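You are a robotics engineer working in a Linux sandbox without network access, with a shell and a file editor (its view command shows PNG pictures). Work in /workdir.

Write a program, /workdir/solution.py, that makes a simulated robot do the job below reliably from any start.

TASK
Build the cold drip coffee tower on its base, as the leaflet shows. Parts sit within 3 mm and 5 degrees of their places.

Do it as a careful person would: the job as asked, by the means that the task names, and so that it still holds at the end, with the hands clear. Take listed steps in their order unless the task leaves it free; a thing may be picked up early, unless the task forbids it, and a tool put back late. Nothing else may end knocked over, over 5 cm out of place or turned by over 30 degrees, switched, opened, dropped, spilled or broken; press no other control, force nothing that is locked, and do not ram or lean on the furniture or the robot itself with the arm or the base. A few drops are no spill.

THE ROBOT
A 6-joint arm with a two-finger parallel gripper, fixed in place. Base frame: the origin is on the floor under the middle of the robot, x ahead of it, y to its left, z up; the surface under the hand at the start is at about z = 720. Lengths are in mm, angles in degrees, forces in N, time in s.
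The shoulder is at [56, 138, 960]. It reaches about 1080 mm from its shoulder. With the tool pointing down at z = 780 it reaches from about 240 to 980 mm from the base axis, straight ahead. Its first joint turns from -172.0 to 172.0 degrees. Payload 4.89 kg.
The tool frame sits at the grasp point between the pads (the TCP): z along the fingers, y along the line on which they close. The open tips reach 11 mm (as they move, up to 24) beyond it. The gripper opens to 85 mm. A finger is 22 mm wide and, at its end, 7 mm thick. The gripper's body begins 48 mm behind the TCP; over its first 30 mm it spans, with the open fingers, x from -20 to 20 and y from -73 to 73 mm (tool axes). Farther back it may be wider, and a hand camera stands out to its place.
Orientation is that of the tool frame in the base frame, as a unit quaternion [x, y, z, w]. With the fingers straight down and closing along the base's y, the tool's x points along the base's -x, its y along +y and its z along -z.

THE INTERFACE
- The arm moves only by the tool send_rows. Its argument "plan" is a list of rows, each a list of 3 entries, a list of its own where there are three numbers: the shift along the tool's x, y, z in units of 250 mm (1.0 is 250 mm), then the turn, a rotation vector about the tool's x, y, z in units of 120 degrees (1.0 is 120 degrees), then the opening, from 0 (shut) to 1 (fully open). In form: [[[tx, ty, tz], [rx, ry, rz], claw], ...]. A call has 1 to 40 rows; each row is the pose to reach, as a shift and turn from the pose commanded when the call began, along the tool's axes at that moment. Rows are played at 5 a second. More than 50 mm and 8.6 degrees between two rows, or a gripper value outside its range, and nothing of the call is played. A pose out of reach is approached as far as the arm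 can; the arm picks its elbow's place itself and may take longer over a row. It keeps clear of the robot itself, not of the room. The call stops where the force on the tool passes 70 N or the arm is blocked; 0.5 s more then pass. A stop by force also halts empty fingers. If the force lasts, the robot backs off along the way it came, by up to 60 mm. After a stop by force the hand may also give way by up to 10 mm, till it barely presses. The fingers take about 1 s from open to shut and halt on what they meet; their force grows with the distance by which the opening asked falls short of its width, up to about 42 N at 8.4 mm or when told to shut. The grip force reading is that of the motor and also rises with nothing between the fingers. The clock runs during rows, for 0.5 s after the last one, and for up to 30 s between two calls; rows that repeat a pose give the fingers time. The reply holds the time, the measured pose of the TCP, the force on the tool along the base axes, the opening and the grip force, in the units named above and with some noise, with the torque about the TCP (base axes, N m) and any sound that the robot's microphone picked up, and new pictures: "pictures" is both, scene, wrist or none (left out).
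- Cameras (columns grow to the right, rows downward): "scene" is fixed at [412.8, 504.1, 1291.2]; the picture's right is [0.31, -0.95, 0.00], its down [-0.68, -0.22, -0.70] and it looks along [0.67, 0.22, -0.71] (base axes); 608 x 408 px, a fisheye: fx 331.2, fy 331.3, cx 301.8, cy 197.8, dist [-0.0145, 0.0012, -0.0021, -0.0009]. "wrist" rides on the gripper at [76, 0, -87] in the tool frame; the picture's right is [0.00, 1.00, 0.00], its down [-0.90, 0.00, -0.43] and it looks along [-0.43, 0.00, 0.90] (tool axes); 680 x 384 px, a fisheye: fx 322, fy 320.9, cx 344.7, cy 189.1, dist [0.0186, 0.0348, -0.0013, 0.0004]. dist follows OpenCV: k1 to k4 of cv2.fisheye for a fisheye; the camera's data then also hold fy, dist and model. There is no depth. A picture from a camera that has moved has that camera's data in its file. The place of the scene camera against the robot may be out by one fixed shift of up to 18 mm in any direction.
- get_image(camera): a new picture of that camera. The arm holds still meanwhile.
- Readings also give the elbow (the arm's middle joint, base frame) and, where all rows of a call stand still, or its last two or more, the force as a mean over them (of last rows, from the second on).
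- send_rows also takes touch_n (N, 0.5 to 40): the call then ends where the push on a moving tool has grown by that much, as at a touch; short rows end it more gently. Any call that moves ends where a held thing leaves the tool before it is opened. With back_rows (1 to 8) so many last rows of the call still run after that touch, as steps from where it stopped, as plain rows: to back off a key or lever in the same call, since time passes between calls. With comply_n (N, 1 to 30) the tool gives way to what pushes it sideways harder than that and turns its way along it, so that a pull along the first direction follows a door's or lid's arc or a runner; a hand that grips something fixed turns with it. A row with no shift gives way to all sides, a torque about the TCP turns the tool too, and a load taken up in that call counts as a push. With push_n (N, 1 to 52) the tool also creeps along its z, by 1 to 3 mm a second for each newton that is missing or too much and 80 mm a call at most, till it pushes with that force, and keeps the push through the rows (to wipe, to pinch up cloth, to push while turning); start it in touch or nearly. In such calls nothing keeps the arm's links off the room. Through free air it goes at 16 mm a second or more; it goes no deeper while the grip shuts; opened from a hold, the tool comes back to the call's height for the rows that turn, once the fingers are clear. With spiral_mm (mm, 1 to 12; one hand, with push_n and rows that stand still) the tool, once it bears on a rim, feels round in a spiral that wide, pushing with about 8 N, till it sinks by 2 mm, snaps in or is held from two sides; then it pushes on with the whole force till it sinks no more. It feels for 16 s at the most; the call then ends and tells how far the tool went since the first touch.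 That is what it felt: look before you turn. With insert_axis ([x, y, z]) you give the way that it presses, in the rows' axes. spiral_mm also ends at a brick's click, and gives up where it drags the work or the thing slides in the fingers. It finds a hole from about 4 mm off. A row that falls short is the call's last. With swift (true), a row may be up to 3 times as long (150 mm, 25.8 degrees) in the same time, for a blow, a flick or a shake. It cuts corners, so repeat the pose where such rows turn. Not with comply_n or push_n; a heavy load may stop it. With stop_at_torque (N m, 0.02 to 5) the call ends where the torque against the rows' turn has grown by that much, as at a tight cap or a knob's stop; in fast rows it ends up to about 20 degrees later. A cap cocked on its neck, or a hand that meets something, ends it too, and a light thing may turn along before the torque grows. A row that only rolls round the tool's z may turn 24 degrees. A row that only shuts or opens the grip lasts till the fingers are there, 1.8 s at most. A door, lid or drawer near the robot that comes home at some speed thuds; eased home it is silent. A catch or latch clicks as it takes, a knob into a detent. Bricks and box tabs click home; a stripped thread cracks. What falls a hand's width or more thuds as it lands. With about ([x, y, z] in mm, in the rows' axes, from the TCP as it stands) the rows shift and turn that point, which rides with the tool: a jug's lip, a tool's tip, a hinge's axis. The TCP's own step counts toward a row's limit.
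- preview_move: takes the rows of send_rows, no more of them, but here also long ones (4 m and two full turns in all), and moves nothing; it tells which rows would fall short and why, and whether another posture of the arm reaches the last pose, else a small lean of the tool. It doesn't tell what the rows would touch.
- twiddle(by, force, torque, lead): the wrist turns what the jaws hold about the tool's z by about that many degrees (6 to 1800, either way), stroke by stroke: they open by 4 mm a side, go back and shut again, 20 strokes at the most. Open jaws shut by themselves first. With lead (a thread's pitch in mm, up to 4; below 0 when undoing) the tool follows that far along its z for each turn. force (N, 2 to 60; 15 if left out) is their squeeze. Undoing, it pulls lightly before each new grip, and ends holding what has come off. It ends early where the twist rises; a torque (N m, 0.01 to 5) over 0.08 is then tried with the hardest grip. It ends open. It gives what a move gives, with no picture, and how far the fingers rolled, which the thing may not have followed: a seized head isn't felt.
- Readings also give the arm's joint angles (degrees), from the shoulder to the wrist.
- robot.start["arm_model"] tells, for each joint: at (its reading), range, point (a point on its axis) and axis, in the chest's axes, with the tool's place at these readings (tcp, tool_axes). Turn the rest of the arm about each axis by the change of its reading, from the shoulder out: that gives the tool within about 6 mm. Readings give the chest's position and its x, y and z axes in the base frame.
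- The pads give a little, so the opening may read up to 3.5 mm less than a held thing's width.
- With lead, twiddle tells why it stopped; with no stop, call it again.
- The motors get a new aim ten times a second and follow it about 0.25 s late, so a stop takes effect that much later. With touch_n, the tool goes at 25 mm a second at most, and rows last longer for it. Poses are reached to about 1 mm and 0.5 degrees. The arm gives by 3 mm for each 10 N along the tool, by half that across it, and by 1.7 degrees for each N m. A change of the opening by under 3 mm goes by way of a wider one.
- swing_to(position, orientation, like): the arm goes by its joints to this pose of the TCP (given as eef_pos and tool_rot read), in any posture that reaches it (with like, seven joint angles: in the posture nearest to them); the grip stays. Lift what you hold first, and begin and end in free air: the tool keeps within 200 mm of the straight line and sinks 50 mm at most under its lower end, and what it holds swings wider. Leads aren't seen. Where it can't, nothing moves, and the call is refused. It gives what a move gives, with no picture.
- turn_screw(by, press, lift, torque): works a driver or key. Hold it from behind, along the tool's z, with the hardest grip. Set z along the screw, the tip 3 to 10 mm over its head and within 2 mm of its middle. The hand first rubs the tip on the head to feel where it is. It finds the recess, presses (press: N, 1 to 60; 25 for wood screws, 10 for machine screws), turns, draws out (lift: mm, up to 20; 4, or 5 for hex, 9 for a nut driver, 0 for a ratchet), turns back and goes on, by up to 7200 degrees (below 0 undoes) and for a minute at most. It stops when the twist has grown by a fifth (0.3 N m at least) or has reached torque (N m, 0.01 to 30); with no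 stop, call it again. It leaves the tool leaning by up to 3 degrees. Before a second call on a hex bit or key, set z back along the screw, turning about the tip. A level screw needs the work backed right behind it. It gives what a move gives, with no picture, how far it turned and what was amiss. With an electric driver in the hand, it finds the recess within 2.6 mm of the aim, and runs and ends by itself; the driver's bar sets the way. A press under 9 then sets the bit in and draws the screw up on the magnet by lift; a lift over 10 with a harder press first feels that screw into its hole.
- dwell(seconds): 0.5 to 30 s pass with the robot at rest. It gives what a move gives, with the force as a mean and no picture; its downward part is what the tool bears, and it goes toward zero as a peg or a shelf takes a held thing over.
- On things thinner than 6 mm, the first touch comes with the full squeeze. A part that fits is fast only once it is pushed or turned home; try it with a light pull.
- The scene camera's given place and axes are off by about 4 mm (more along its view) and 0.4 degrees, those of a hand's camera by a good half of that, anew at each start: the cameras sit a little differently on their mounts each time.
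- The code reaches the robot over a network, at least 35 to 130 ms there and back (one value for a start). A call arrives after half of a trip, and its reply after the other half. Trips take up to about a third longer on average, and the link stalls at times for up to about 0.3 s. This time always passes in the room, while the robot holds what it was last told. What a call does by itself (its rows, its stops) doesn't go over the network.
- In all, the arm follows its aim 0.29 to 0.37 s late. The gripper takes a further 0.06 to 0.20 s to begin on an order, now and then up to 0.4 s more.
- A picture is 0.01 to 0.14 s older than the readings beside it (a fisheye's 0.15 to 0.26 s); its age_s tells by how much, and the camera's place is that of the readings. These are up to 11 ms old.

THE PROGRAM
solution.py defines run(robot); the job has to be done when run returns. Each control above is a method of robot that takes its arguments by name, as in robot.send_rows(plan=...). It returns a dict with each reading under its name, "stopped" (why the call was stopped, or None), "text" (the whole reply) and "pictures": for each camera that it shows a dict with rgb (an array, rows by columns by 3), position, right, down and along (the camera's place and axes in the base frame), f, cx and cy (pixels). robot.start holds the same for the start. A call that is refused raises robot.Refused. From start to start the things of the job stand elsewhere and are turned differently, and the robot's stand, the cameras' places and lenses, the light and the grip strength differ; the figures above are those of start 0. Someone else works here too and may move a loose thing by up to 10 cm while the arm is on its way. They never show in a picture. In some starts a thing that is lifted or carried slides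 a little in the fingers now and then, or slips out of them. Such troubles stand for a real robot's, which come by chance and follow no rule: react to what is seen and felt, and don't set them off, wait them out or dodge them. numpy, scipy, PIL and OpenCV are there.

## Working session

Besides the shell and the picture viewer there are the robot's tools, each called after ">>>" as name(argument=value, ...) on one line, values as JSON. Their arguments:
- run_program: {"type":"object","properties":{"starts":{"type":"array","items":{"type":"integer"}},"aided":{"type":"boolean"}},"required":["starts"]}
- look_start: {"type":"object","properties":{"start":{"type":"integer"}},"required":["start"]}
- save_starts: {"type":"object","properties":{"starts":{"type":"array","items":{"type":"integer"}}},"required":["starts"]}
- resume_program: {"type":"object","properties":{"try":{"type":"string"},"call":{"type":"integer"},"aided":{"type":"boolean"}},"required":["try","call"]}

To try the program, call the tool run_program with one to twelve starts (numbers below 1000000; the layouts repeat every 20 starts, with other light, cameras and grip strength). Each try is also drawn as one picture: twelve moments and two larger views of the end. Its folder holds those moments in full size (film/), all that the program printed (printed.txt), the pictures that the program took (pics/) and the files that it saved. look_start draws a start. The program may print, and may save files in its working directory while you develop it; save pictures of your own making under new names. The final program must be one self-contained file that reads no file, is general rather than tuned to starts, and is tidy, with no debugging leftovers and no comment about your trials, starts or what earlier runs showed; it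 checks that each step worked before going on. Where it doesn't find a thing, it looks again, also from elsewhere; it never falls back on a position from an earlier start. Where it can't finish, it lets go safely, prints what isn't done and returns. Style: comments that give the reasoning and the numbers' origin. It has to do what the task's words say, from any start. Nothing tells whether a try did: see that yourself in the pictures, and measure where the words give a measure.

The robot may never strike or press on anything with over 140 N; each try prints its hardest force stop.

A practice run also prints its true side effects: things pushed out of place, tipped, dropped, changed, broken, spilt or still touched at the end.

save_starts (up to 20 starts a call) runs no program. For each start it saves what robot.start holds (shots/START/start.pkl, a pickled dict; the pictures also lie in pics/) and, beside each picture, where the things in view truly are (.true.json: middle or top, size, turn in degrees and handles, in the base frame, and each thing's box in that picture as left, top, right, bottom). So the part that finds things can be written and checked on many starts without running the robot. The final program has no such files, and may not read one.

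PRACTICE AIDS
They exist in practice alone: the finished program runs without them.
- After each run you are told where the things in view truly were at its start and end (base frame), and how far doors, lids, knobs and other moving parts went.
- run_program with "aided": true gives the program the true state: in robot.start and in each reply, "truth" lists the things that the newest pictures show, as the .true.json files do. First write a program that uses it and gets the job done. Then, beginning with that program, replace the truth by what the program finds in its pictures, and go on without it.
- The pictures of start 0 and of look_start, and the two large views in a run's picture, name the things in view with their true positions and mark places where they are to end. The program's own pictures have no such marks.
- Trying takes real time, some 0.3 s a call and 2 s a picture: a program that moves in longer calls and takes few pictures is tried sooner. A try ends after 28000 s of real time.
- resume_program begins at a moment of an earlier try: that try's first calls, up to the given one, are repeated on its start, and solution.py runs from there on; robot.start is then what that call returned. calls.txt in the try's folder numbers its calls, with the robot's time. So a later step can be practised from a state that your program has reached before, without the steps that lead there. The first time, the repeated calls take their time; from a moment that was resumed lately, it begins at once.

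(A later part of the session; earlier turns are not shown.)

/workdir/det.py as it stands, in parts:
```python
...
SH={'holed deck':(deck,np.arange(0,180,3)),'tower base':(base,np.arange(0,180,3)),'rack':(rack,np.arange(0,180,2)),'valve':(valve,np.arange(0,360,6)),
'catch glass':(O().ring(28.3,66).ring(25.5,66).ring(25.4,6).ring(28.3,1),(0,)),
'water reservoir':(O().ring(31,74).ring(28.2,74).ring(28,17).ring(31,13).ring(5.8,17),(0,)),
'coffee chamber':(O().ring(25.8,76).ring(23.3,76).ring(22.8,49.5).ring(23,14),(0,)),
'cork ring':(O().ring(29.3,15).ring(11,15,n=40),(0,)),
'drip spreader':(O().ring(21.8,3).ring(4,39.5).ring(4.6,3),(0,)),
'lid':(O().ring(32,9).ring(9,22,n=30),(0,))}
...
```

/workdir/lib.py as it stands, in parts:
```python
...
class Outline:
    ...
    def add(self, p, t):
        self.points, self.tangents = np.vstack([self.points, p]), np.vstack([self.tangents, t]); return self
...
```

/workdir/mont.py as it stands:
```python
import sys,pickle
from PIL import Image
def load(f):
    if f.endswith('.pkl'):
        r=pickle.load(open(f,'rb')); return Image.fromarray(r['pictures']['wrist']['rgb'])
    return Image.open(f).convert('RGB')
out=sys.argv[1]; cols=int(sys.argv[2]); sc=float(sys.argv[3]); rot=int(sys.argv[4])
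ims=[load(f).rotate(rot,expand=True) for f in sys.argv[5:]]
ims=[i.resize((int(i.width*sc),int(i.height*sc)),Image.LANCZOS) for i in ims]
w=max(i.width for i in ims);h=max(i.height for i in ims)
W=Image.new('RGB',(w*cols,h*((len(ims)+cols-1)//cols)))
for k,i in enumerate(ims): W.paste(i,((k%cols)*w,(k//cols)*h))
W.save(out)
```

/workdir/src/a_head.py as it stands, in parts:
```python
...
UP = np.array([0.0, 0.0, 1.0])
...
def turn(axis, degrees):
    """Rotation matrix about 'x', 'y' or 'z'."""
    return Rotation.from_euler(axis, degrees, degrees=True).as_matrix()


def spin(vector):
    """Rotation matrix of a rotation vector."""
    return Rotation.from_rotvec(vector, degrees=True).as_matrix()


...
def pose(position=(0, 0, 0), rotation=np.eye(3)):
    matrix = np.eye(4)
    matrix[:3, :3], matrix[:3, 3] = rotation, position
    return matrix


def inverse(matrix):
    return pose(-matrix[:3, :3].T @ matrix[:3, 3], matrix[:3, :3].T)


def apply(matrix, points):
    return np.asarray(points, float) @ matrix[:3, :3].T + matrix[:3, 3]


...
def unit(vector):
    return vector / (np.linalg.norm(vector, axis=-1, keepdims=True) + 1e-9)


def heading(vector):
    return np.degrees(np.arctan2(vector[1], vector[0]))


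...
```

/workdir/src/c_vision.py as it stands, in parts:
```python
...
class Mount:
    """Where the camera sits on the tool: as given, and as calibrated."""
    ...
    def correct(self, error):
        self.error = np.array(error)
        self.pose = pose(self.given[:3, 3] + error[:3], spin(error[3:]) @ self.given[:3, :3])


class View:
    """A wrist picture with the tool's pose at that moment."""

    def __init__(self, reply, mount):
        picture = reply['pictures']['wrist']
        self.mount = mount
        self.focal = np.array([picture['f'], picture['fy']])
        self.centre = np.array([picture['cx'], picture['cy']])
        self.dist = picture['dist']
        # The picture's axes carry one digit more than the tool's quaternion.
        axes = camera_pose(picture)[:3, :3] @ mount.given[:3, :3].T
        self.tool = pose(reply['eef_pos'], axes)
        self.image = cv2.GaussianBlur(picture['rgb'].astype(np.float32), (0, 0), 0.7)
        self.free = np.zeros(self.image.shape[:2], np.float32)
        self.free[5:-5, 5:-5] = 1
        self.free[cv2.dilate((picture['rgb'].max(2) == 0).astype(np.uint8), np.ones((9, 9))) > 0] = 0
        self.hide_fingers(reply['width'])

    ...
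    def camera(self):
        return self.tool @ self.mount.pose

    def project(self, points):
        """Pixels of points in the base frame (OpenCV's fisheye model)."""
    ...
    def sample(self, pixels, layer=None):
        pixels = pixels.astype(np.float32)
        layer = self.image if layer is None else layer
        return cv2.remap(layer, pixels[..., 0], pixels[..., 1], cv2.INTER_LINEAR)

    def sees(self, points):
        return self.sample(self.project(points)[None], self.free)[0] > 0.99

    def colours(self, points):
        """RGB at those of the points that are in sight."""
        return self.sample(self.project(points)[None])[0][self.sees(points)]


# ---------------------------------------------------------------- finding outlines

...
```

```bash
cd /workdir && cat > src/b_parts.py <<'E'


# ---------------------------------------------------------------- shapes

class Shape:
    """A thing as the camera and the hand meet it: its edges, and the solids that it fills."""

    def __init__(self, name, clear=False):
        self.name, self.clear = name, clear  # clear: of glass, so its far edges show too
        self.points, self.tangents = np.zeros((0, 3)), np.zeros((0, 3))
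        self.walls = []
        self.solids = np.zeros((0, 7))  # x, y, half length, half width, radius, bottom, top

    def trace(self, points, tangents):
        self.points = np.vstack([self.points, points])
        self.tangents = np.vstack([self.tangents, tangents])
        return self

    def ring(self, radius, z, x=0, y=0):
        count = int(8 + 1.5 * radius)
        a = np.arange(count) * 2 * np.pi / count
        return self.trace(np.c_[x + radius * np.cos(a), y + radius * np.sin(a), np.full(count, z)],
                          np.c_[-np.sin(a), np.cos(a), np.zeros(count)])

    def fill(self, bottom, top, radius=0, half=(0, 0), x=0, y=0):
        self.solids = np.vstack([self.solids, (x, y, *half, radius, bottom, top)])
        return self

    def rod(self, radius, bottom, top, x=0, y=0):
        """An upright cylinder; the sides of its outline depend on where it is seen from."""
        self.walls.append((x, y, radius, bottom, top))
        return self.fill(bottom, top, radius, x=x, y=y)

    def pin(self, bottom, top, x=0, y=0):
        """A brass pin, 8 thick, that tapers over its last 3 mm."""
        return self.rod(4, bottom, top - 3, x, y).ring(4, top - 3, x, y).fill(top - 3, top, 2, x=x, y=y)

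    def board(self, half, bottom, top):
        corners = np.array([(half[0] * a, half[1] * b, top) for a, b in ((1, 1), (-1, 1), (-1, -1), (1, -1))])
        for start, way in zip(corners, np.roll(corners, -1, 0) - corners):
            self.trace(start + way * np.linspace(0.06, 0.94, 16)[:, None], np.tile(unit(way), (16, 1)))
        return self.fill(bottom, top, half=half)

    def edges(self, eye):
        """Points on the edges that show from the eye, and their tangents (all in the own frame)."""
        points, tangents = [self.points], [self.tangents]
        for x, y, radius, bottom, top in self.walls:
            towards = eye[:2] - (x, y)
            if np.hypot(*towards) > radius + 0.15 * abs(eye[2] - top):  # else seen end on
                z = np.linspace(bottom, top, int(4 + (top - bottom) / 6))[1:-1]
                for side in (1, -1):
                    a = np.arctan2(*towards[::-1]) + side * np.arccos(radius / np.hypot(*towards))
                    points.append(np.c_[np.tile((x + radius * np.cos(a), y + radius * np.sin(a)), (len(z), 1)), z])
                    tangents.append(np.tile(UP, (len(z), 1)))
        points, tangents = np.vstack(points), np.vstack(tangents)
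        showing = np.full(len(points), True) if self.clear else ~self.hides(eye, points, -0.3)
        return points[showing], tangents[showing]

    def beside(self, flat):
        """Signed distance from each solid's footprint; flat is points x solids x 2."""
        d = np.abs(flat - self.solids[:, :2]) - self.solids[:, 2:4]
        return np.linalg.norm(np.maximum(d, 0), axis=-1) + np.minimum(d.max(-1), 0) - self.solids[:, 4]

    def distance(self, points):
        """Signed distance of points (own frame) from the nearest solid."""
        flat = self.beside(points[:, None, :2])
        tall = np.maximum(self.solids[:, 5] - points[:, 2:], points[:, 2:] - self.solids[:, 6])
        outside = np.hypot(np.maximum(flat, 0), np.maximum(tall, 0))
        return (outside + np.minimum(np.maximum(flat, tall), 0)).min(1)

    def hides(self, eye, points, grow):
        """Which sight lines pass through the solids, these grown by so many mm."""
        start, way = points[:, None], (eye - points)[:, None] + 1e-9
        levels = [(self.solids[:, k] + g - start[..., 2]) / way[..., 2] for k, g in ((5, -grow), (6, grow))]
        first, last = np.clip(np.minimum(*levels), 0, 1), np.clip(np.maximum(*levels), 0, 1)
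        nearest = ((self.solids[:, :2] - start[..., :2]) * way[..., :2]).sum(-1) / (way[..., :2] ** 2).sum(-1)
        gap = np.min([self.beside(start[..., :2] + way[..., :2] * t[..., None])
                      for t in (first, np.clip(nearest, first, last), last)], 0)
        return ((gap < grow) & (last > first)).any(1)


class Thing:
    """A shape and where it is believed to be."""

    def __init__(self, shape, place):
        self.shape, self.pose = shape, place

    def distance(self, points):
        return self.shape.distance(apply(inverse(self.pose), points))

    def hides(self, eye, points):
        local = inverse(self.pose)
        return self.shape.hides(apply(local, eye), apply(local, points), 1.5)


# The kit's sizes, measured in close wrist pictures and by touch.
CORNERS = [(50, 40), (-50, 40), (-50, -40), (50, -40)]  # pins of the base, holes of a deck
BASE_TOP, RECESS_FLOOR, RACK_TOP, RAIL_TOP = 21, 16, 10, 12
RACK_SLOTS = [(x, y) for y in (-78, -26, 26, 78) for x in (-26, 26)]

BASE = Shape('base').board((75, 65), 0, BASE_TOP).ring(30, BASE_TOP)
DECK = Shape('deck').board((62.5, 52.5), 0, 10).ring(17.4, 10)
for corner in CORNERS:
    BASE.pin(BASE_TOP, 35, *corner)
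    DECK.ring(4.65, 10, *corner)
GLASS = (Shape('catch glass', clear=True).rod(28.3, 0, 66)
         .ring(28.3, 66).ring(25.5, 66).ring(25.4, 6).ring(28.3, 0.5))
CORK = Shape('cork ring').rod(29.3, 5, 15).fill(0, 5, 25).ring(29.3, 15).ring(11, 15).ring(29.3, 5)
CHAMBER = (Shape('coffee chamber', clear=True).rod(25.8, 14, 76).fill(0, 14, 16.5)
           .ring(25.8, 76).ring(23.3, 76).ring(22.8, 49.5).ring(25.8, 14))
SPREADER = Shape('drip spreader').fill(0, 3, 21.8).rod(4.7, 3, 40).ring(21.8, 3).ring(4.7, 39.5).ring(4.7, 3)
RESERVOIR = (Shape('reservoir', clear=True).rod(31, 13, 74).fill(0, 13, 16.5)
             .ring(31, 74).ring(28.2, 74).ring(28, 17).ring(31, 13).ring(5.8, 17))
LID = (Shape('lid').fill(0, 5, 27.3).fill(5, 10.5, 31.3).rod(9, 15, 27.5)
       .ring(31.3, 10.5).ring(31.3, 5).ring(8.4, 27.5))
VALVE = (Shape('valve').rod(5, 6, 24).rod(10, 24, 28).rod(2.25, 28, 60).rod(7.25, 60, 76)
         .fill(0, 6, 2).ring(10, 24).ring(10, 28).ring(7.25, 60).ring(7.25, 76))
PALE_POST = Shape('pale post').rod(8.5, 0, 88).ring(8.5, 0).ring(8.5, 88).pin(88, 112)
DARK_POST = Shape('dark post').rod(8.5, 0, 100).ring(8.5, 0).ring(8.5, 100).pin(100, 113)
SOCKET = Shape('valve socket').rod(13.8, RACK_TOP, 33).ring(13.8, 33).ring(5.8, 33)
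FULL_RACK = Shape('rack of posts')  # pale and dark posts alike, to find the rack by
for slot in RACK_SLOTS:
    FULL_RACK.rod(8.5, RACK_TOP, 104, *slot).ring(8.5, RACK_TOP, *slot).pin(110, 122, *slot)
E
python3 - <<'E'
s=open('/workdir/src/c_vision.py').read()
head=s[:s.index("# ---------------------------------------------------------------- finding outlines")]
head=head.replace('''    def __init__(self, reply, mount):
        picture = reply['pictures']['wrist']
        self.mount = mount
''','''    def __init__(self, reply, mount):
        picture = reply['pictures']['wrist']
        self.mount = mount
        self.things = []  # what may stand in the line of sight
''')
head=head.replace('''    def sees(self, points):
        return self.sample(self.project(points)[None], self.free)[0] > 0.99

    def colours(self, points):
        """RGB at those of the points that are in sight."""
        return self.sample(self.project(points)[None])[0][self.sees(points)]
''','''    def sees(self, points, apart_from=()):
        """Which points are in the picture, behind neither the fingers nor a known thing."""
        free = self.sample(self.project(points)[None], self.free)[0] > 0.99
        for thing, snapshot in self.things:
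            if thing not in apart_from and free.any():
                free &= ~snapshot.hides(self.camera[:3, 3], points)
        return free

    def edges(self, shape, place, apart_from=()):
        """Edge points (own frame) of a shape at this place that should show, and the edges'
        normals in the picture."""
        points, tangents = shape.edges(apply(inverse(place), self.camera[:3, 3]))
        showing = self.sees(apply(place, points), apart_from)
        points, tangents = points[showing], tangents[showing]
        along = unit(self.project(apply(place, points + 0.1 * tangents)) - self.project(apply(place, points)))
        return points, along[:, ::-1] * (1, -1)

    def colours(self, points, apart_from=()):
        """RGB at those of the points that are in sight."""
        return self.sample(self.project(points)[None])[0][self.sees(points, apart_from)]
''')
tail='''# ---------------------------------------------------------------- finding shapes

EDGE = 2.5  # grey levels per pixel that count as half an edge; grain and wood stay below it


def edge_directions(image, half_edge):
    """Each pixel's edge as strength * exp(2i * direction); the strength saturates at 1."""
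    gx, gy = (cv2.Sobel(image, -1, a, 1 - a, scale=1 / 8) for a in (1, 0))
    xx, yy, xy = (gx * gx).mean(2), (gy * gy).mean(2), (gx * gy).mean(2)
    return (xx - yy + 2j * xy) / (xx + yy + half_edge ** 2)


class Chart:
    """The edges of several views, drawn on level planes over a window (x0, y0, x1, y1).
    Edges that truly lie at a plane's height fall on each other there; all others scatter."""

    def __init__(self, views, window, step, rim):
        self.views, self.window, self.step, self.spectra = views, window, step, {}
        sizes = [cv2.getOptimalDFTSize(int((window[k + 2] - window[k] + 2 * rim) / step)) for k in (0, 1)]
        self.xs, self.ys = (window[k] - rim + step * np.arange(sizes[k]) for k in (0, 1))

    def spectrum(self, z):
        if z not in self.spectra:
            total, seen = 0, 0
            # The mapping is smooth, so every fourth cell is projected and the rest filled in.
            coarse = np.stack(np.meshgrid(self.xs[::4], self.ys[::4], z), -1)[:, :, 0]
            cells = np.meshgrid(*(np.arange(len(v), dtype=np.float32) / 4 for v in (self.xs, self.ys)))
            for view in self.views:
                distance = np.linalg.norm(coarse - view.camera[:3, 3], axis=-1, keepdims=True)
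                layers = np.dstack([view.project(coarse), view.focal[0] / distance]).astype(np.float32)
                layers = cv2.remap(layers, *cells, cv2.INTER_LINEAR, borderMode=cv2.BORDER_REPLICATE)
                pixels, per_mm = layers[..., :2], layers[..., 2]
                weight = cv2.erode(view.sample(pixels, view.free), np.ones((3, 3))) * np.minimum(per_mm, 1) ** 2
                total += weight * edge_directions(view.sample(pixels), EDGE * np.minimum(per_mm * self.step, 1.5))
                seen += weight
            self.spectra[z] = fft2(total / (seen + 0.4))  # one distant view alone is weak evidence
        return self.spectra[z]

    def matches(self, shape, rest, yaws, count):
        """The best places, 25 mm apart or more, for a shape that rests in the pose `rest`
        but for a level shift and a turn by one of the yaws."""
        points, tangents = shape.edges(apply(inverse(rest), rest[:3, 3] + 5000 * UP))
        points, tangents = apply(rest, points), tangents @ rest[:3, :3].T
        level = np.abs(tangents[:, 2]) < 0.7
        points, tangents = points[level], tangents[level]
        heights = np.round(points[:, 2] / 3) * 3  # near heights share a plane
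        size = len(self.ys), len(self.xs)
        best, best_yaw = np.full(size, -1, np.float32), np.zeros(size)
        for yaw in yaws:
            cells = (points @ turn('z', yaw).T)[:, :2] / self.step
            phase = -np.exp(2j * np.radians(heading(tangents.T) + yaw))
            product = 0
            for z in np.unique(heights):
                kernel, here = np.zeros(size, np.complex64), heights == z
                for corner in ((0, 0), (0, 1), (1, 0), (1, 1)):
                    cell = np.floor(cells[here]).astype(int) + corner
                    np.add.at(kernel, (cell[:, 1], cell[:, 0]), (1 - np.abs(cells[here] - cell)).prod(1) * phase[here])
                product = product + self.spectrum(z) * np.conj(fft2(kernel))
            score = ifft2(product).real
            best_yaw[score > best] = yaw
            best = np.maximum(best, score)
        x, y = np.meshgrid(self.xs, self.ys)
        best[(x < self.window[0]) | (y < self.window[1]) | (x > self.window[2]) | (y > self.window[3])] = -np.inf
        places = []
        while len(places) < count and np.isfinite(best.max()):
            k = np.unravel_index(best.argmax(), size)
            places.append(pose((x[k], y[k], 0), turn('z', best_yaw[k])) @ rest)
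            best[np.hypot(x - x[k], y - y[k]) < 25] = -np.inf
        return places


def nudged(place, change, frame):
    """A pose after a shift and a turn (six numbers) along and about the axes of a frame."""
    return frame @ pose(change[:3], spin(change[3:])) @ inverse(frame) @ place


def edge_pixels(view, pixels, normals, reach):
    """Follow each normal to the nearest clear edge within reach (pixels).
    Gives the offsets along the normals, and which of them found one."""
    steps = np.arange(-reach - 1, reach + 1.01, 0.25)
    profile = view.sample(pixels[:, None] + steps[:, None] * normals[:, None])
    slope = np.sqrt(((profile[:, 4:] - profile[:, :-4]) ** 2).mean(2))
    before, here, after, steps = slope[:, :-4], slope[:, 2:-2], slope[:, 4:], steps[4:-4]
    peak = (here >= slope[:, 1:-3]) & (here >= slope[:, 3:-1]) & (here > EDGE)
    merit = peak * here / (here + 4 * EDGE) * np.exp(-0.5 * (steps / reach) ** 2)
    pick = np.arange(len(pixels)), merit.argmax(1)
    bend = np.minimum(before[pick] - 2 * here[pick] + after[pick], -1e-3)
    return steps[pick[1]] + 0.25 * np.clip((before[pick] - after[pick]) / bend, -1, 1), peak[pick]


def sightings(views, shape, place, reach, apart_from):
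    """For each view: the edge points that were found, their pixels and normals."""
    found = []
    for view in views:
        points, normals = view.edges(shape, place, apart_from)
        if len(points):
            pixels = view.project(apply(place, points))
            offsets, clear = edge_pixels(view, pixels, normals, reach)
            found.append((view, points[clear], (pixels + offsets[:, None] * normals)[clear], normals[clear]))
    return found


def misfit(found, place):
    """How far, in pixels, the found edges lie from those of the shape at this place."""
    return np.concatenate([np.zeros(0)] + [((view.project(apply(place, points)) - pixels) * normals).sum(1)
                                           for view, points, pixels, normals in found])


def refine(views, shape, place, spread, frame=None, reaches=(3, 2, 1.5), apart_from=()):
    """Pull a pose onto the edges. spread says how far (mm, degrees) it may be out along and
    about the axes of the frame, by default its own."""
    frame, spread = place if frame is None else frame, np.array(spread, float)
    free = np.flatnonzero(spread)

    def moved(x):
        change = np.zeros(6)
        change[free] = x * spread[free]
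        return nudged(place, change, frame)

    x = np.zeros(len(free))
    for reach in reaches:
        found = sightings(views, shape, moved(x), reach, apart_from)
        for _ in range(3):
            error = misfit(found, moved(x))
            slopes = np.array([misfit(found, moved(x + d)) - error for d in 1e-3 * np.eye(len(x))]) / 1e-3
            # Neighbouring points share their errors: all of them weigh as 40 good to 0.3 pixels.
            weight = 40 / max(len(error), 40) / 0.3 ** 2 / (1 + (error / (0.3 * reach)) ** 2)
            x = x - np.linalg.solve((slopes * weight) @ slopes.T + np.eye(len(x)), (slopes * weight) @ error + x)
    return moved(x)


def agreement(views, shape, places, apart_from=()):
    """For each of some nearby poses, how well (at most 1) the pictures' edges follow the shape's."""
    places = np.array(places)
    total, count = np.zeros(len(places)), 0
    for view in views:
        points, normals = view.edges(shape, places[len(places) // 2], apart_from)
        if len(points):
            pixels = view.project(np.einsum('pij,nj->pni', places[:, :3, :3], points) + places[:, None, :3, 3])
            seen = view.sample(pixels, view.directions)
            wanted = (normals[:, 0] + 1j * normals[:, 1]) ** 2
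            total += seen[..., 0] @ wanted.real + seen[..., 1] @ wanted.imag
            count += len(points)
    return total / (count + 10)  # a few points in sight prove little


def search(views, shape, place, spans, frame=None, apart_from=()):
    """The best pose on a grid round the given one; spans maps the index of a change
    (as in nudged) to its range and step."""
    axes = [np.arange(-spans[k][0], spans[k][0] + 1e-6, spans[k][1]) if k in spans else [0] for k in range(6)]
    changes = np.stack(np.meshgrid(*axes, indexing='ij'), -1).reshape(-1, 6)
    moves = np.tile(np.eye(4), (len(changes), 1, 1))
    moves[:, :3, :3], moves[:, :3, 3] = spin(changes[:, 3:]), changes[:, :3]
    frame = place if frame is None else frame
    places = frame @ moves @ inverse(frame) @ place
    return places[agreement(views, shape, places, apart_from).argmax()]


def calibrate(mount, views, things):
    """Correct the camera's mount so that level things agree in views from all sides."""
    spread = np.array([3] * 3 + [0.4] * 3 + [5, 5, 3, 5] * len(things))  # the mount's as specified

    def places(x):
        mount.correct(x[:6])
        return [nudged(thing.pose, np.r_[c[:3], 0, 0, c[3]], thing.pose)
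                for thing, c in zip(things, x[6:].reshape(-1, 4))]

    x = np.r_[mount.error, np.zeros(4 * len(things))]
    for reach in (8, 6, 4, 3, 2, 1.5):
        found = [sightings(views, t.shape, place, reach, [t]) for t, place in zip(things, places(x))]
        fit = least_squares(lambda x: np.concatenate([*map(misfit, found, places(x)), 0.3 * x / spread]),
                            x, loss='cauchy', f_scale=0.2 * reach, max_nfev=8)
        x = fit.x
    for thing, place in zip(things, places(x)):
        thing.pose = place
    return np.median(np.abs(fit.fun))
'''
head=head.replace('''        self.free = np.zeros(self.image.shape[:2], np.float32)
''','''        directions = edge_directions(self.image, EDGE)
        self.directions = np.dstack([directions.real, directions.imag]).astype(np.float32)
        self.free = np.zeros(self.image.shape[:2], np.float32)
''')
open('/workdir/src/c_vision.py','w').write(head+tail)
E
cat src/a_head.py src/b_parts.py src/c_vision.py > lib.py
cat > dv.py <<'E'
# dev helpers
import pickle,glob,time,sys,cv2,numpy as np
from PIL import Image
np.set_printoptions(suppress=True,precision=2,linewidth=200)
L=lambda f:pickle.load(open(f,'rb'))
def overlay(view,items,centre=None,size=160,zoom=3,rgb=None):
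    from lib import apply
    im=np.clip(view.image if rgb is None else rgb,0,255).astype(np.uint8)
    pts=[view.project(apply(p,view.edges(s,p,a)[0])) for s,p,a in items]
    if centre is None:
        allp=np.vstack(pts); centre=(allp.min(0)+allp.max(0))/2 if len(allp) else np.array([340,190])
    M=np.array([[zoom,0,size*zoom/2-centre[0]*zoom],[0,zoom,size*zoom/2-centre[1]*zoom]],float)
    out=cv2.warpAffine(im,M,(int(size*zoom),int(size*zoom)),flags=cv2.INTER_CUBIC)
    for P,col in zip(pts,[(0,255,0),(255,0,255),(0,255,255),(255,0,0)]*5):
        for u in P: cv2.circle(out,tuple(np.round((M[:,:2]@u+M[:,2])*8).astype(int)),7,col,-1,cv2.LINE_AA,3)
    return out
def sheet(ims,cols,out='v/a.png'):
    w=max(i.shape[1] for i in ims);h=max(i.shape[0] for i in ims)
    W=Image.new('RGB',(w*cols,h*((len(ims)+cols-1)//cols)))
    for k,i in enumerate(ims): W.paste(Image.fromarray(i),((k%cols)*w,(k//cols)*h))
    W.save(out)
def label(im,t):
    cv2.putText(im,t,(4,16),0,0.5,(0,0,0),3); cv2.putText(im,t,(4,16),0,0.5,(255,255,255),1); return im
E
cat > t1.py <<'E'
from lib import *
from dv import *
for d in sorted(glob.glob('runs/00[67]_*'))[int(sys.argv[1])::2]:
    t0=time.time(); rs=[L(f'{d}/s{i}.pkl') for i in range(6)]; cs=[L(f'{d}/c{i}.pkl') for i in range(4)]
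    m=Mount(rs[0]); vs=[View(r,m) for r in rs]; cv=[View(r,m) for r in cs]; T=L(d+'/truth.pkl')
    ch=Chart(vs,(130,-200,1080,800),2,100)
    P=ch.matches(DECK,pose((0,0,732)),np.arange(0,180,3),2)
    P=[refine(vs,DECK,p,(3,3,0,0,0,3)) for p in P]
    th=[Thing(DECK,p) for p in P]; t1=time.time()
    e=calibrate(m,cv,th); a=m.error.copy(); za=[t.pose[2,3] for t in th]
    e2=calibrate(m,cv+vs,th)
    tr=[np.array(t['centre']) for t in T if 'deck' in t['name']]
    er=[min((t.pose[:3,3]+[0,0,5]-x for x in tr),key=np.linalg.norm) for t in th]
    print(d[-2:],a,np.array(za),f'{e:.2f}|',m.error,f'{e2:.2f}',np.array(er).ravel(),f'{t1-t0:.0f} {time.time()-t1:.0f}s',flush=True)
E
export OMP_NUM_THREADS=1; python3 t1.py 0 > o0.txt 2>&1 & OMP_NUM_THREADS=1 python3 t1.py 1 > o1.txt 2>&1; wait; cat o0.txt o1.txt
```

```text
20 [ 1.76  1.26 -5.04 -0.27 -0.05  0.77] [730.08 730.57] 0.15| [ 2.41  1.09 -5.07 -0.14 -0.2   0.3 ] 0.22 [ 0.61 -0.18 -1.44  0.92 -0.22 -1.11] 2 1s
22 [-0.81  4.55  1.71  0.02  0.05  0.21] [732.16 732.1 ] 0.15| [-0.5   4.3   1.75  0.02 -0.03  0.05] 0.19 [ 0.19  0.06  0.42 -0.07  0.45  0.31] 2 1s
24 [-1.34 -1.36 -1.12  0.01  0.11 -0.25] [731.28 731.22] 0.16| [-0.74 -0.83 -1.23  0.04 -0.05 -0.02] 0.18 [-0.32 -0.48 -0.17  0.07  0.52 -0.14] 1 1s
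26 [-4.56  0.25  2.97  0.24  0.04 -0.2 ] [730.79 730.84] 0.17| [-4.55  0.33  3.11  0.25  0.02 -0.19] 0.21 [ 0.56 -0.46 -0.96  0.49 -0.14 -1.04] 1 1s
28 [-1.82 -1.1   0.29 -0.08 -0.13 -0.27] [731.13 731.03] 0.15| [-1.58 -0.97  0.16 -0.02 -0.19 -0.37] 0.19 [-0.21  0.   -0.67  0.03 -0.4  -0.62] 1 1s
32 [-4.74  0.51  2.75 -0.3  -0.04  0.29] [732.08 731.92] 0.14| [-4.74  0.64  2.71 -0.2  -0.03  0.1 ] 0.19 [-0.24  0.54 -0.06  0.15  0.23 -0.1 ] 1 1s
35 [-1.73 -2.    0.02  0.1   0.26  0.05] [730.99 731.41] 0.20| [-1.41 -1.88 -0.07  0.24  0.19 -0.25] 0.26 [-0.28  0.31 -0.66  0.34  0.46 -0.46] 2 1s
21 [-0.35  0.48 -3.88  0.21  0.21  0.12] [731.11 730.77] 0.15| [ 0.21  0.94 -4.06  0.3   0.09  0.16] 0.16 [-0.28  0.07 -0.74  0.07  0.59 -0.79] 2 1s
23 [ 0.21 -0.14  0.67 -0.11 -0.22  0.5 ] [731.65 731.6 ] 0.24| [ 0.54 -0.54  0.54 -0.15 -0.28  0.34] 0.27 [-0.09  0.4  -0.16  0.2  -0.13 -0.41] 2 1s
25 [ 0.7   3.01 -1.19  0.06 -0.15 -0.16] [731.74 731.45] 0.18| [ 1.42  3.23 -1.25  0.   -0.32  0.13] 0.23 [ 0.21 -0.28  0.05  0.27  0.03 -0.13] 1 1s
27 [ 1.06  0.3  -3.28 -0.14  0.08  0.12] [730.52 730.86] 0.16| [ 1.42  0.46 -3.42 -0.12 -0.01  0.16] 0.20 [ 0.21  0.39 -0.96 -0.21 -0.44 -0.74] 1 1s
29 [-1.18  2.85 -1.15 -0.11  0.11  0.13] [731.7 731.5] 0.15| [-1.39  2.87 -1.41 -0.08  0.16  0.05] 0.19 [-0.16  0.72 -0.18  0.09  0.22 -0.45] 1 1s
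34 [-1.08  2.7   1.31 -0.35 -0.17  0.33] [731.3  731.59] 0.15| [-0.85  2.68  1.33 -0.26 -0.24  0.07] 0.19 [-0.06 -0.26 -0.31 -0.39  0.01 -0.29] 1 1s
36 [-0.12  2.52  0.64 -0.15  0.06  0.02] [731.45 731.01] 0.19| [-0.01  2.59  0.73 -0.07  0.01 -0.17] 0.26 [ 0.34 -0.1  -0.36  0.44  0.51 -0.52] 2 1s
```

```bash
cd /workdir && cat > t2.py <<'E'
from lib import *
from dv import *
Z=720
LY=pose((-38,0,Z+8.5),turn('y',90))
SH={'holed deck':(DECK,pose((0,0,732)),np.arange(0,180,3)),'tower base':(BASE,pose((0,0,Z)),np.arange(0,180,3)),'rack':(FULL_RACK,pose((0,0,Z)),np.arange(0,180,2)),'valve':(VALVE,LY,np.arange(0,360,6)),
'catch glass':(GLASS,pose((0,0,Z)),(0,)),'water reservoir':(RESERVOIR,pose((0,0,Z)),(0,)),'coffee chamber':(CHAMBER,pose((0,0,Z)),(0,)),'cork ring':(CORK,pose((0,0,Z)),(0,)),'drip spreader':(SPREADER,pose((0,0,Z)),(0,)),'lid':(LID,pose((0,0,Z)),(0,))}
ims=[]
for d in sorted(glob.glob('runs/00[67]_*'))[int(sys.argv[1])::2]:
    t0=time.time(); rs=[L(f'{d}/s{i}.pkl') for i in range(6)]; cs=[L(f'{d}/c{i}.pkl') for i in range(4)]
    m=Mount(rs[0]); vs=[View(r,m) for r in rs]; cv=[View(r,m) for r in cs]; T=L(d+'/truth.pkl')
    ch=Chart(vs,(130,-200,1080,800),2,100)
    P=ch.matches(DECK,pose((0,0,732)),np.arange(0,180,3),2)
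    th=[Thing(DECK,refine(vs,DECK,p,(3,3,0,0,0,3))) for p in P]
    calibrate(m,cv+vs,th)
    ch=Chart(vs,(130,-200,1080,800),2,130); out=[]
    for k,(s,rest,y) in SH.items():
        M=[]
        for p in ch.matches(s,rest,y,10 if k=='valve' else 5):
            fr=pose(p[:3,3]); p=refine(vs,s,p,(2,2,0,0,0,3*(len(y)>1)),fr,(2,1.5)); M.append((agreement(vs,s,[p])[0],p))
        M.sort(key=lambda a:-a[0])
        tr=[np.array(t['centre'][:2]) for t in T if t['name']==k]
        if k=='rack': tr=[np.mean([t['centre'][:2] for t in T if 'post' in t['name']],0)]
        out.append(k.split()[-1][:5]+':'+','.join(f"{s*100:.0f}{'*' if any(np.linalg.norm(p[:2,3]-t)<4 for t in tr) else ''}" for s,p in M[:3]))
        if k in('valve','lid'):
            for sc,p in M[:2]:
                v=max(vs,key=lambda v:agreement([v],s,[p])[0]); ims.append(label(overlay(v,[(s,p,())],size=100,zoom=2),f'{d[-2:]} {sc:.2f}'))
    print(d[-2:],' '.join(out),f'{time.time()-t0:.0f}s',flush=True)
sheet(ims,8,f'v/s{sys.argv[1]}.png')
E
export OMP_NUM_THREADS=1; python3 t2.py 0 > o0.txt 2>&1 & OMP_NUM_THREADS=1 python3 t2.py 1 > o1.txt 2>&1; wait; cat o0.txt o1.txt; python3 mont.py v/a.png 1 1 0 v/s0.png v/s1.png
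```

```text
20 deck:82*,81*,26 base:51*,25,21 rack:69*,48,44 valve:37,24,21 glass:42,36,32 reser:67*,33,24 chamb:61*,35,33 ring:73*,60,50 sprea:75*,39,29 lid:62,51,45 19s
22 deck:87*,87*,34 base:57*,21,20 rack:72*,53,50 valve:47,25,24 glass:63*,46,32 reser:64*,39,34 chamb:67*,38,26 ring:77*,52,51 sprea:72*,25,24 lid:67,48,47 18s
24 deck:89*,88*,31 base:59*,22,21 rack:73*,57,56 valve:47,20,19 glass:72*,36,32 reser:68*,37,30 chamb:64*,41,31 ring:81*,59,58 sprea:77*,23,19 lid:66,51,47 18s
26 deck:87*,85*,25 base:52*,21,20 rack:71*,56,55 valve:28,23,22 glass:64*,37,31 reser:67*,34,27 chamb:59*,33,28 ring:76*,59,50 sprea:78*,39,30 lid:67,48,37 17s
28 deck:86*,86*,33 base:53*,25,21 rack:70*,59,48 valve:34,27,22 glass:69*,53,40 reser:69*,56,44 chamb:67*,32,30 ring:77*,56,52 sprea:71*,21,20 lid:61,53,49 17s
32 deck:89*,86*,31 base:53*,27,22 rack:72*,56,54 valve:39,26,21 glass:66*,37,33 reser:71*,38,33 chamb:63*,30,28 ring:77*,59,54 sprea:77*,34,29 lid:63,43,43 18s
35 deck:84*,82*,26 base:46*,25,23 rack:72*,59,47 valve:18,18,15 glass:61*,33,33 reser:60*,40,28 chamb:58*,28,26 ring:70*,56,47 sprea:75*,30,30 lid:62,43,40 19s
21 deck:86*,86*,30 base:58*,22,21 rack:75*,61,50 valve:41,27,24 glass:60*,39,32 reser:69*,35,31 chamb:60*,33,28 ring:72*,63,54 sprea:46*,29,23 lid:69,47,44 20s
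23 deck:88*,87*,30 base:54*,27,22 rack:67*,54,50 valve:29,25,23 glass:61*,35,33 reser:65*,37,33 chamb:61*,32,31 ring:71*,51,50 sprea:68*,35,28 lid:58,46,38 18s
25 deck:87*,86*,26 base:56*,21,21 rack:66*,57,45 valve:32,30,21 glass:65*,37,33 reser:64*,37,36 chamb:60*,33,28 ring:76*,60,53 sprea:71*,40,32 lid:68,49,40 18s
27 deck:88*,84*,29 base:56*,25,24 rack:68*,56,47 valve:35,25,24 glass:60*,41,38 reser:66*,37,27 chamb:62*,32,28 ring:75*,57,43 sprea:75*,21,21 lid:63,50,49 17s
29 deck:88*,87*,35 base:55*,24,21 rack:68*,49,48 valve:24,23,23 glass:66*,42,36 reser:68*,36,34 chamb:65*,36,27 ring:79*,60,57 sprea:78*,25,21 lid:68,49,45 17s
34 deck:85*,81*,26 base:52*,22,20 rack:72*,55,52 valve:30,26,18 glass:44,31,28 reser:63*,36,27 chamb:57*,25,18 ring:76*,54,49 sprea:72*,34,29 lid:65,47,43 18s
36 deck:86*,81*,29 base:52*,26,24 rack:69*,55,53 valve:40,20,19 glass:59*,30,30 reser:37,29,27 chamb:60*,26,26 ring:68*,57,40 sprea:69*,31,30 lid:61,48,35 19s
```

View /workdir/v/a.png

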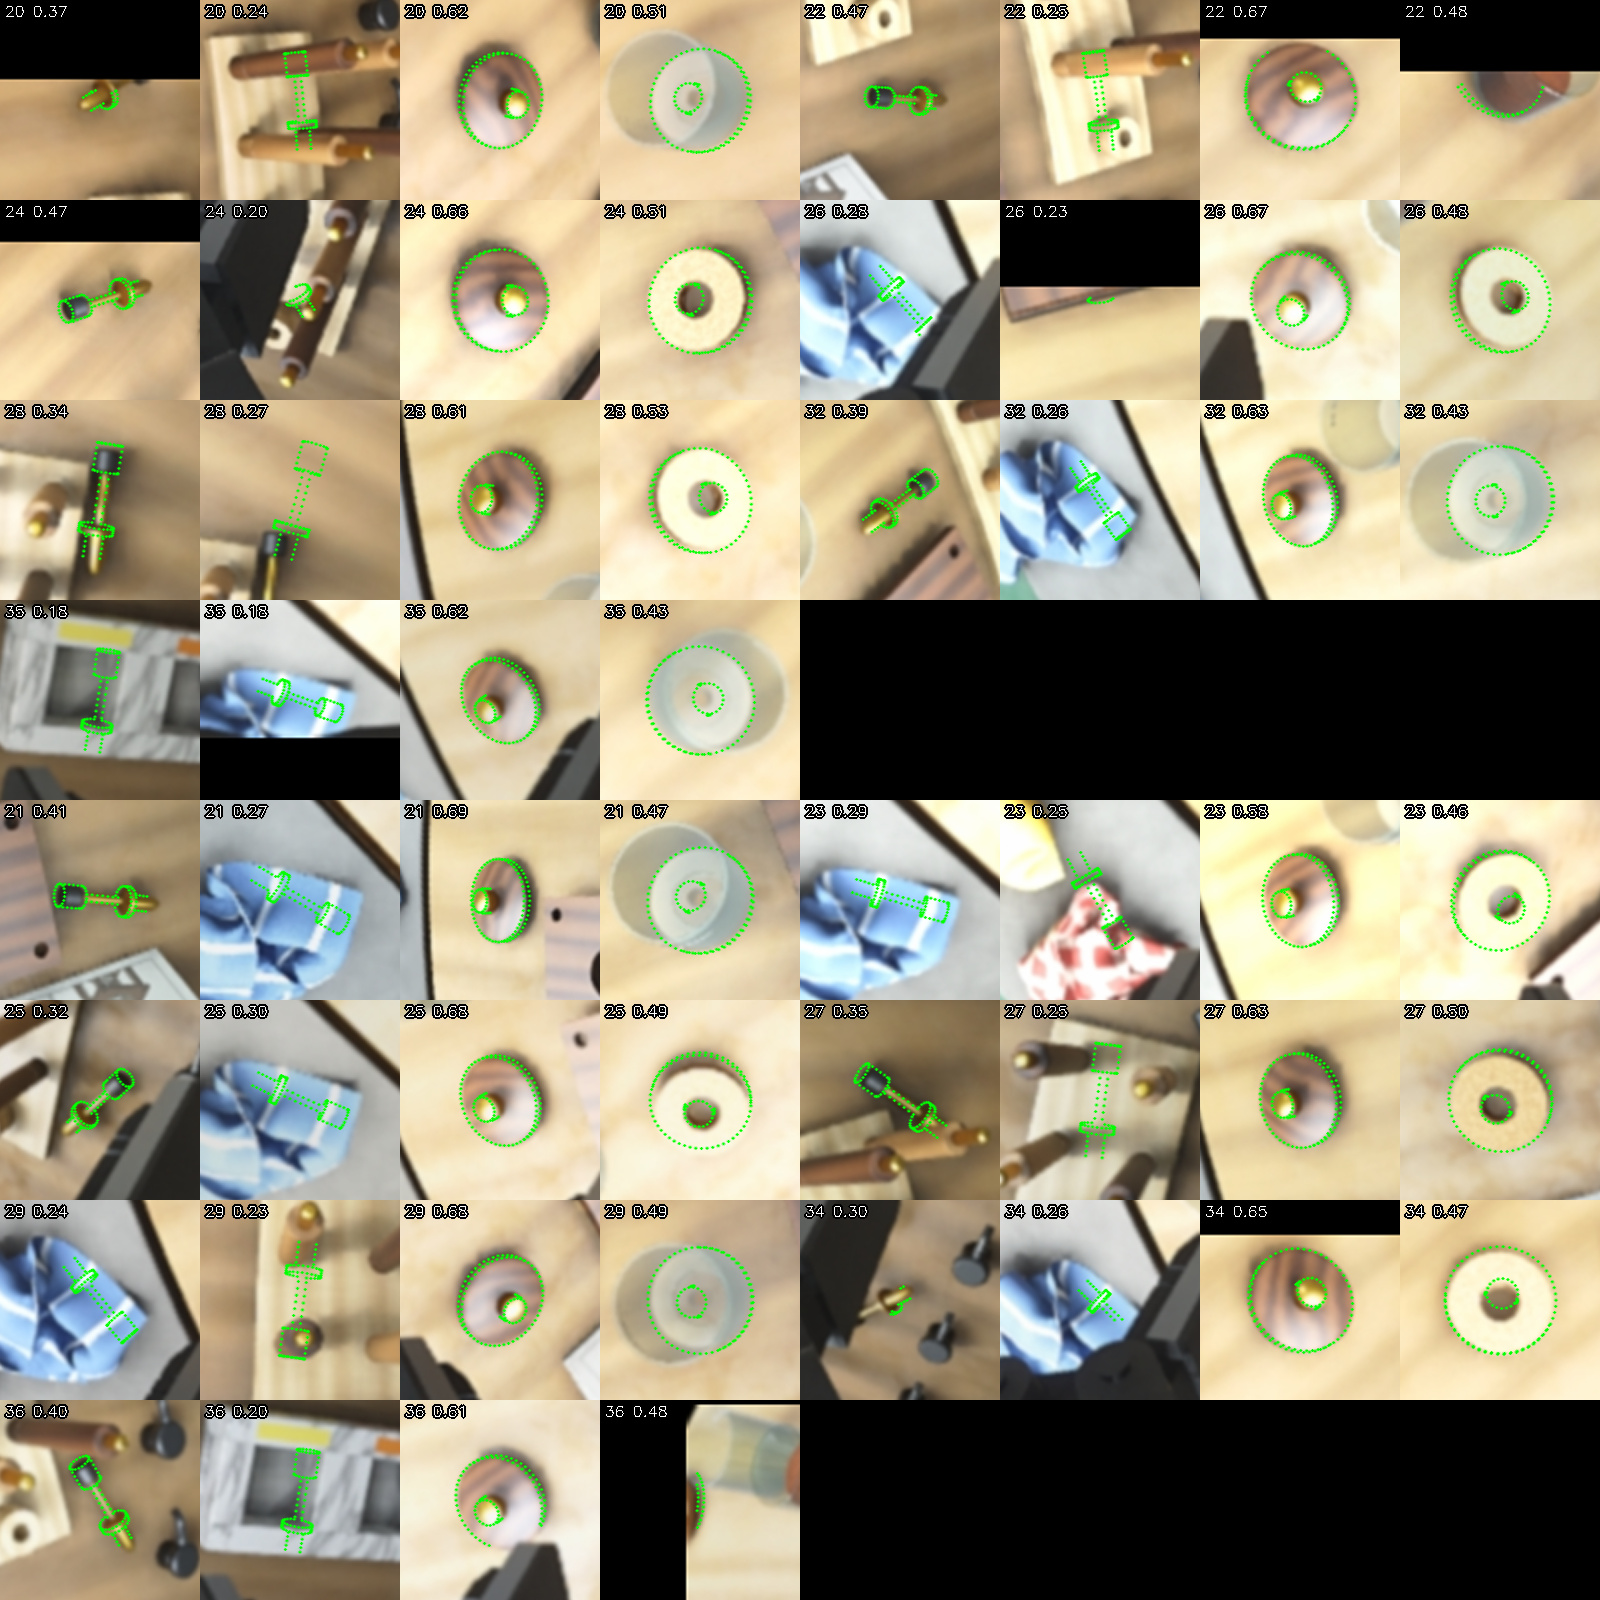

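```bash
cd /workdir && df -h . | tail -1; du -sh runs; ls runs/009_start0/pics | head -5; cat runs/009_start0/calls.txt | head -12; grep -h -i "stopped\|touch" runs/00[34]_start0/printed.txt runs/00[58]*/printed.txt | head -5 | cut -c1-600; python3 - <<'E'
import pickle
r=pickle.load(open('/workdir/runs/006_start20/c0.pkl','rb')); print(r['text'][:1500])
E
ls runs/009_start0/film
```

```text
/dev/vda        252G  1.8G   80G   3% /
362M	runs
000_scene.json
000_scene.png
000_wrist.json
000_wrist.png
005_wrist.json
1 2.1 s send_rows
2 3.6 s send_rows
3 5.3 s send_rows
4 6.3 s send_rows
5 7.3 s send_rows
6 10.4 s send_rows
7 12.2 s send_rows
8 13.1 s send_rows
9 14.7 s send_rows
10 16.5 s send_rows
11 17.8 s send_rows
12 18.8 s send_rows
{'stopped': None, 'text': 'every row is in reach', 'every row is in reach': '', 'pictures': {}}
stopped t: 22.0
stopped in row 9: the force on the tool changed by as much as was asked; the commanded pose now lies on the row's line, as far along as the tool got
85 85.1 [480.9, 100.7, 731.1] [-0.2, 0.3, 1.5] 22.0 stopped in row 9: the force on the tool changed by as much as was asked; the commanded pose now lies on the row's line, as far along as the tool got
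stopped t: 30.1
t: 17.2
eef_pos: [692.0, 438.4, 870.6]
tool_rot: [0.419, 0.902, 0.046, -0.094]
contact_force: [-0.7, 0.4, 0.0]
mean force: [0.15, 0.75, -0.11]
torque: [0.06, 0.05, -0.01]
width: 85.3
grip_force: 0.0
joint angles: [21.0, 44.8, 0.0, 67.3, 108.5, 78.5, 70.5]
elbow: [337.5, 111.7, 1260.2]
joints allow a turn about the tool's z of: [100.0, -240.0]
chest position: [0.0, 0.1, 959.9]
chest axes: [[1.0, 0.0001, 0.0], [-0.0001, 1.0, 0.0], [0.0, 0.0, 1.0]]
00_0s.png
01_5s.png
02_12s.png
03_12s.png
04_18s.png
05_23s.png
06_28s.png
07_37s.png
08_42s.png
09_42s.png
10_47s.png
11_47s.png
```

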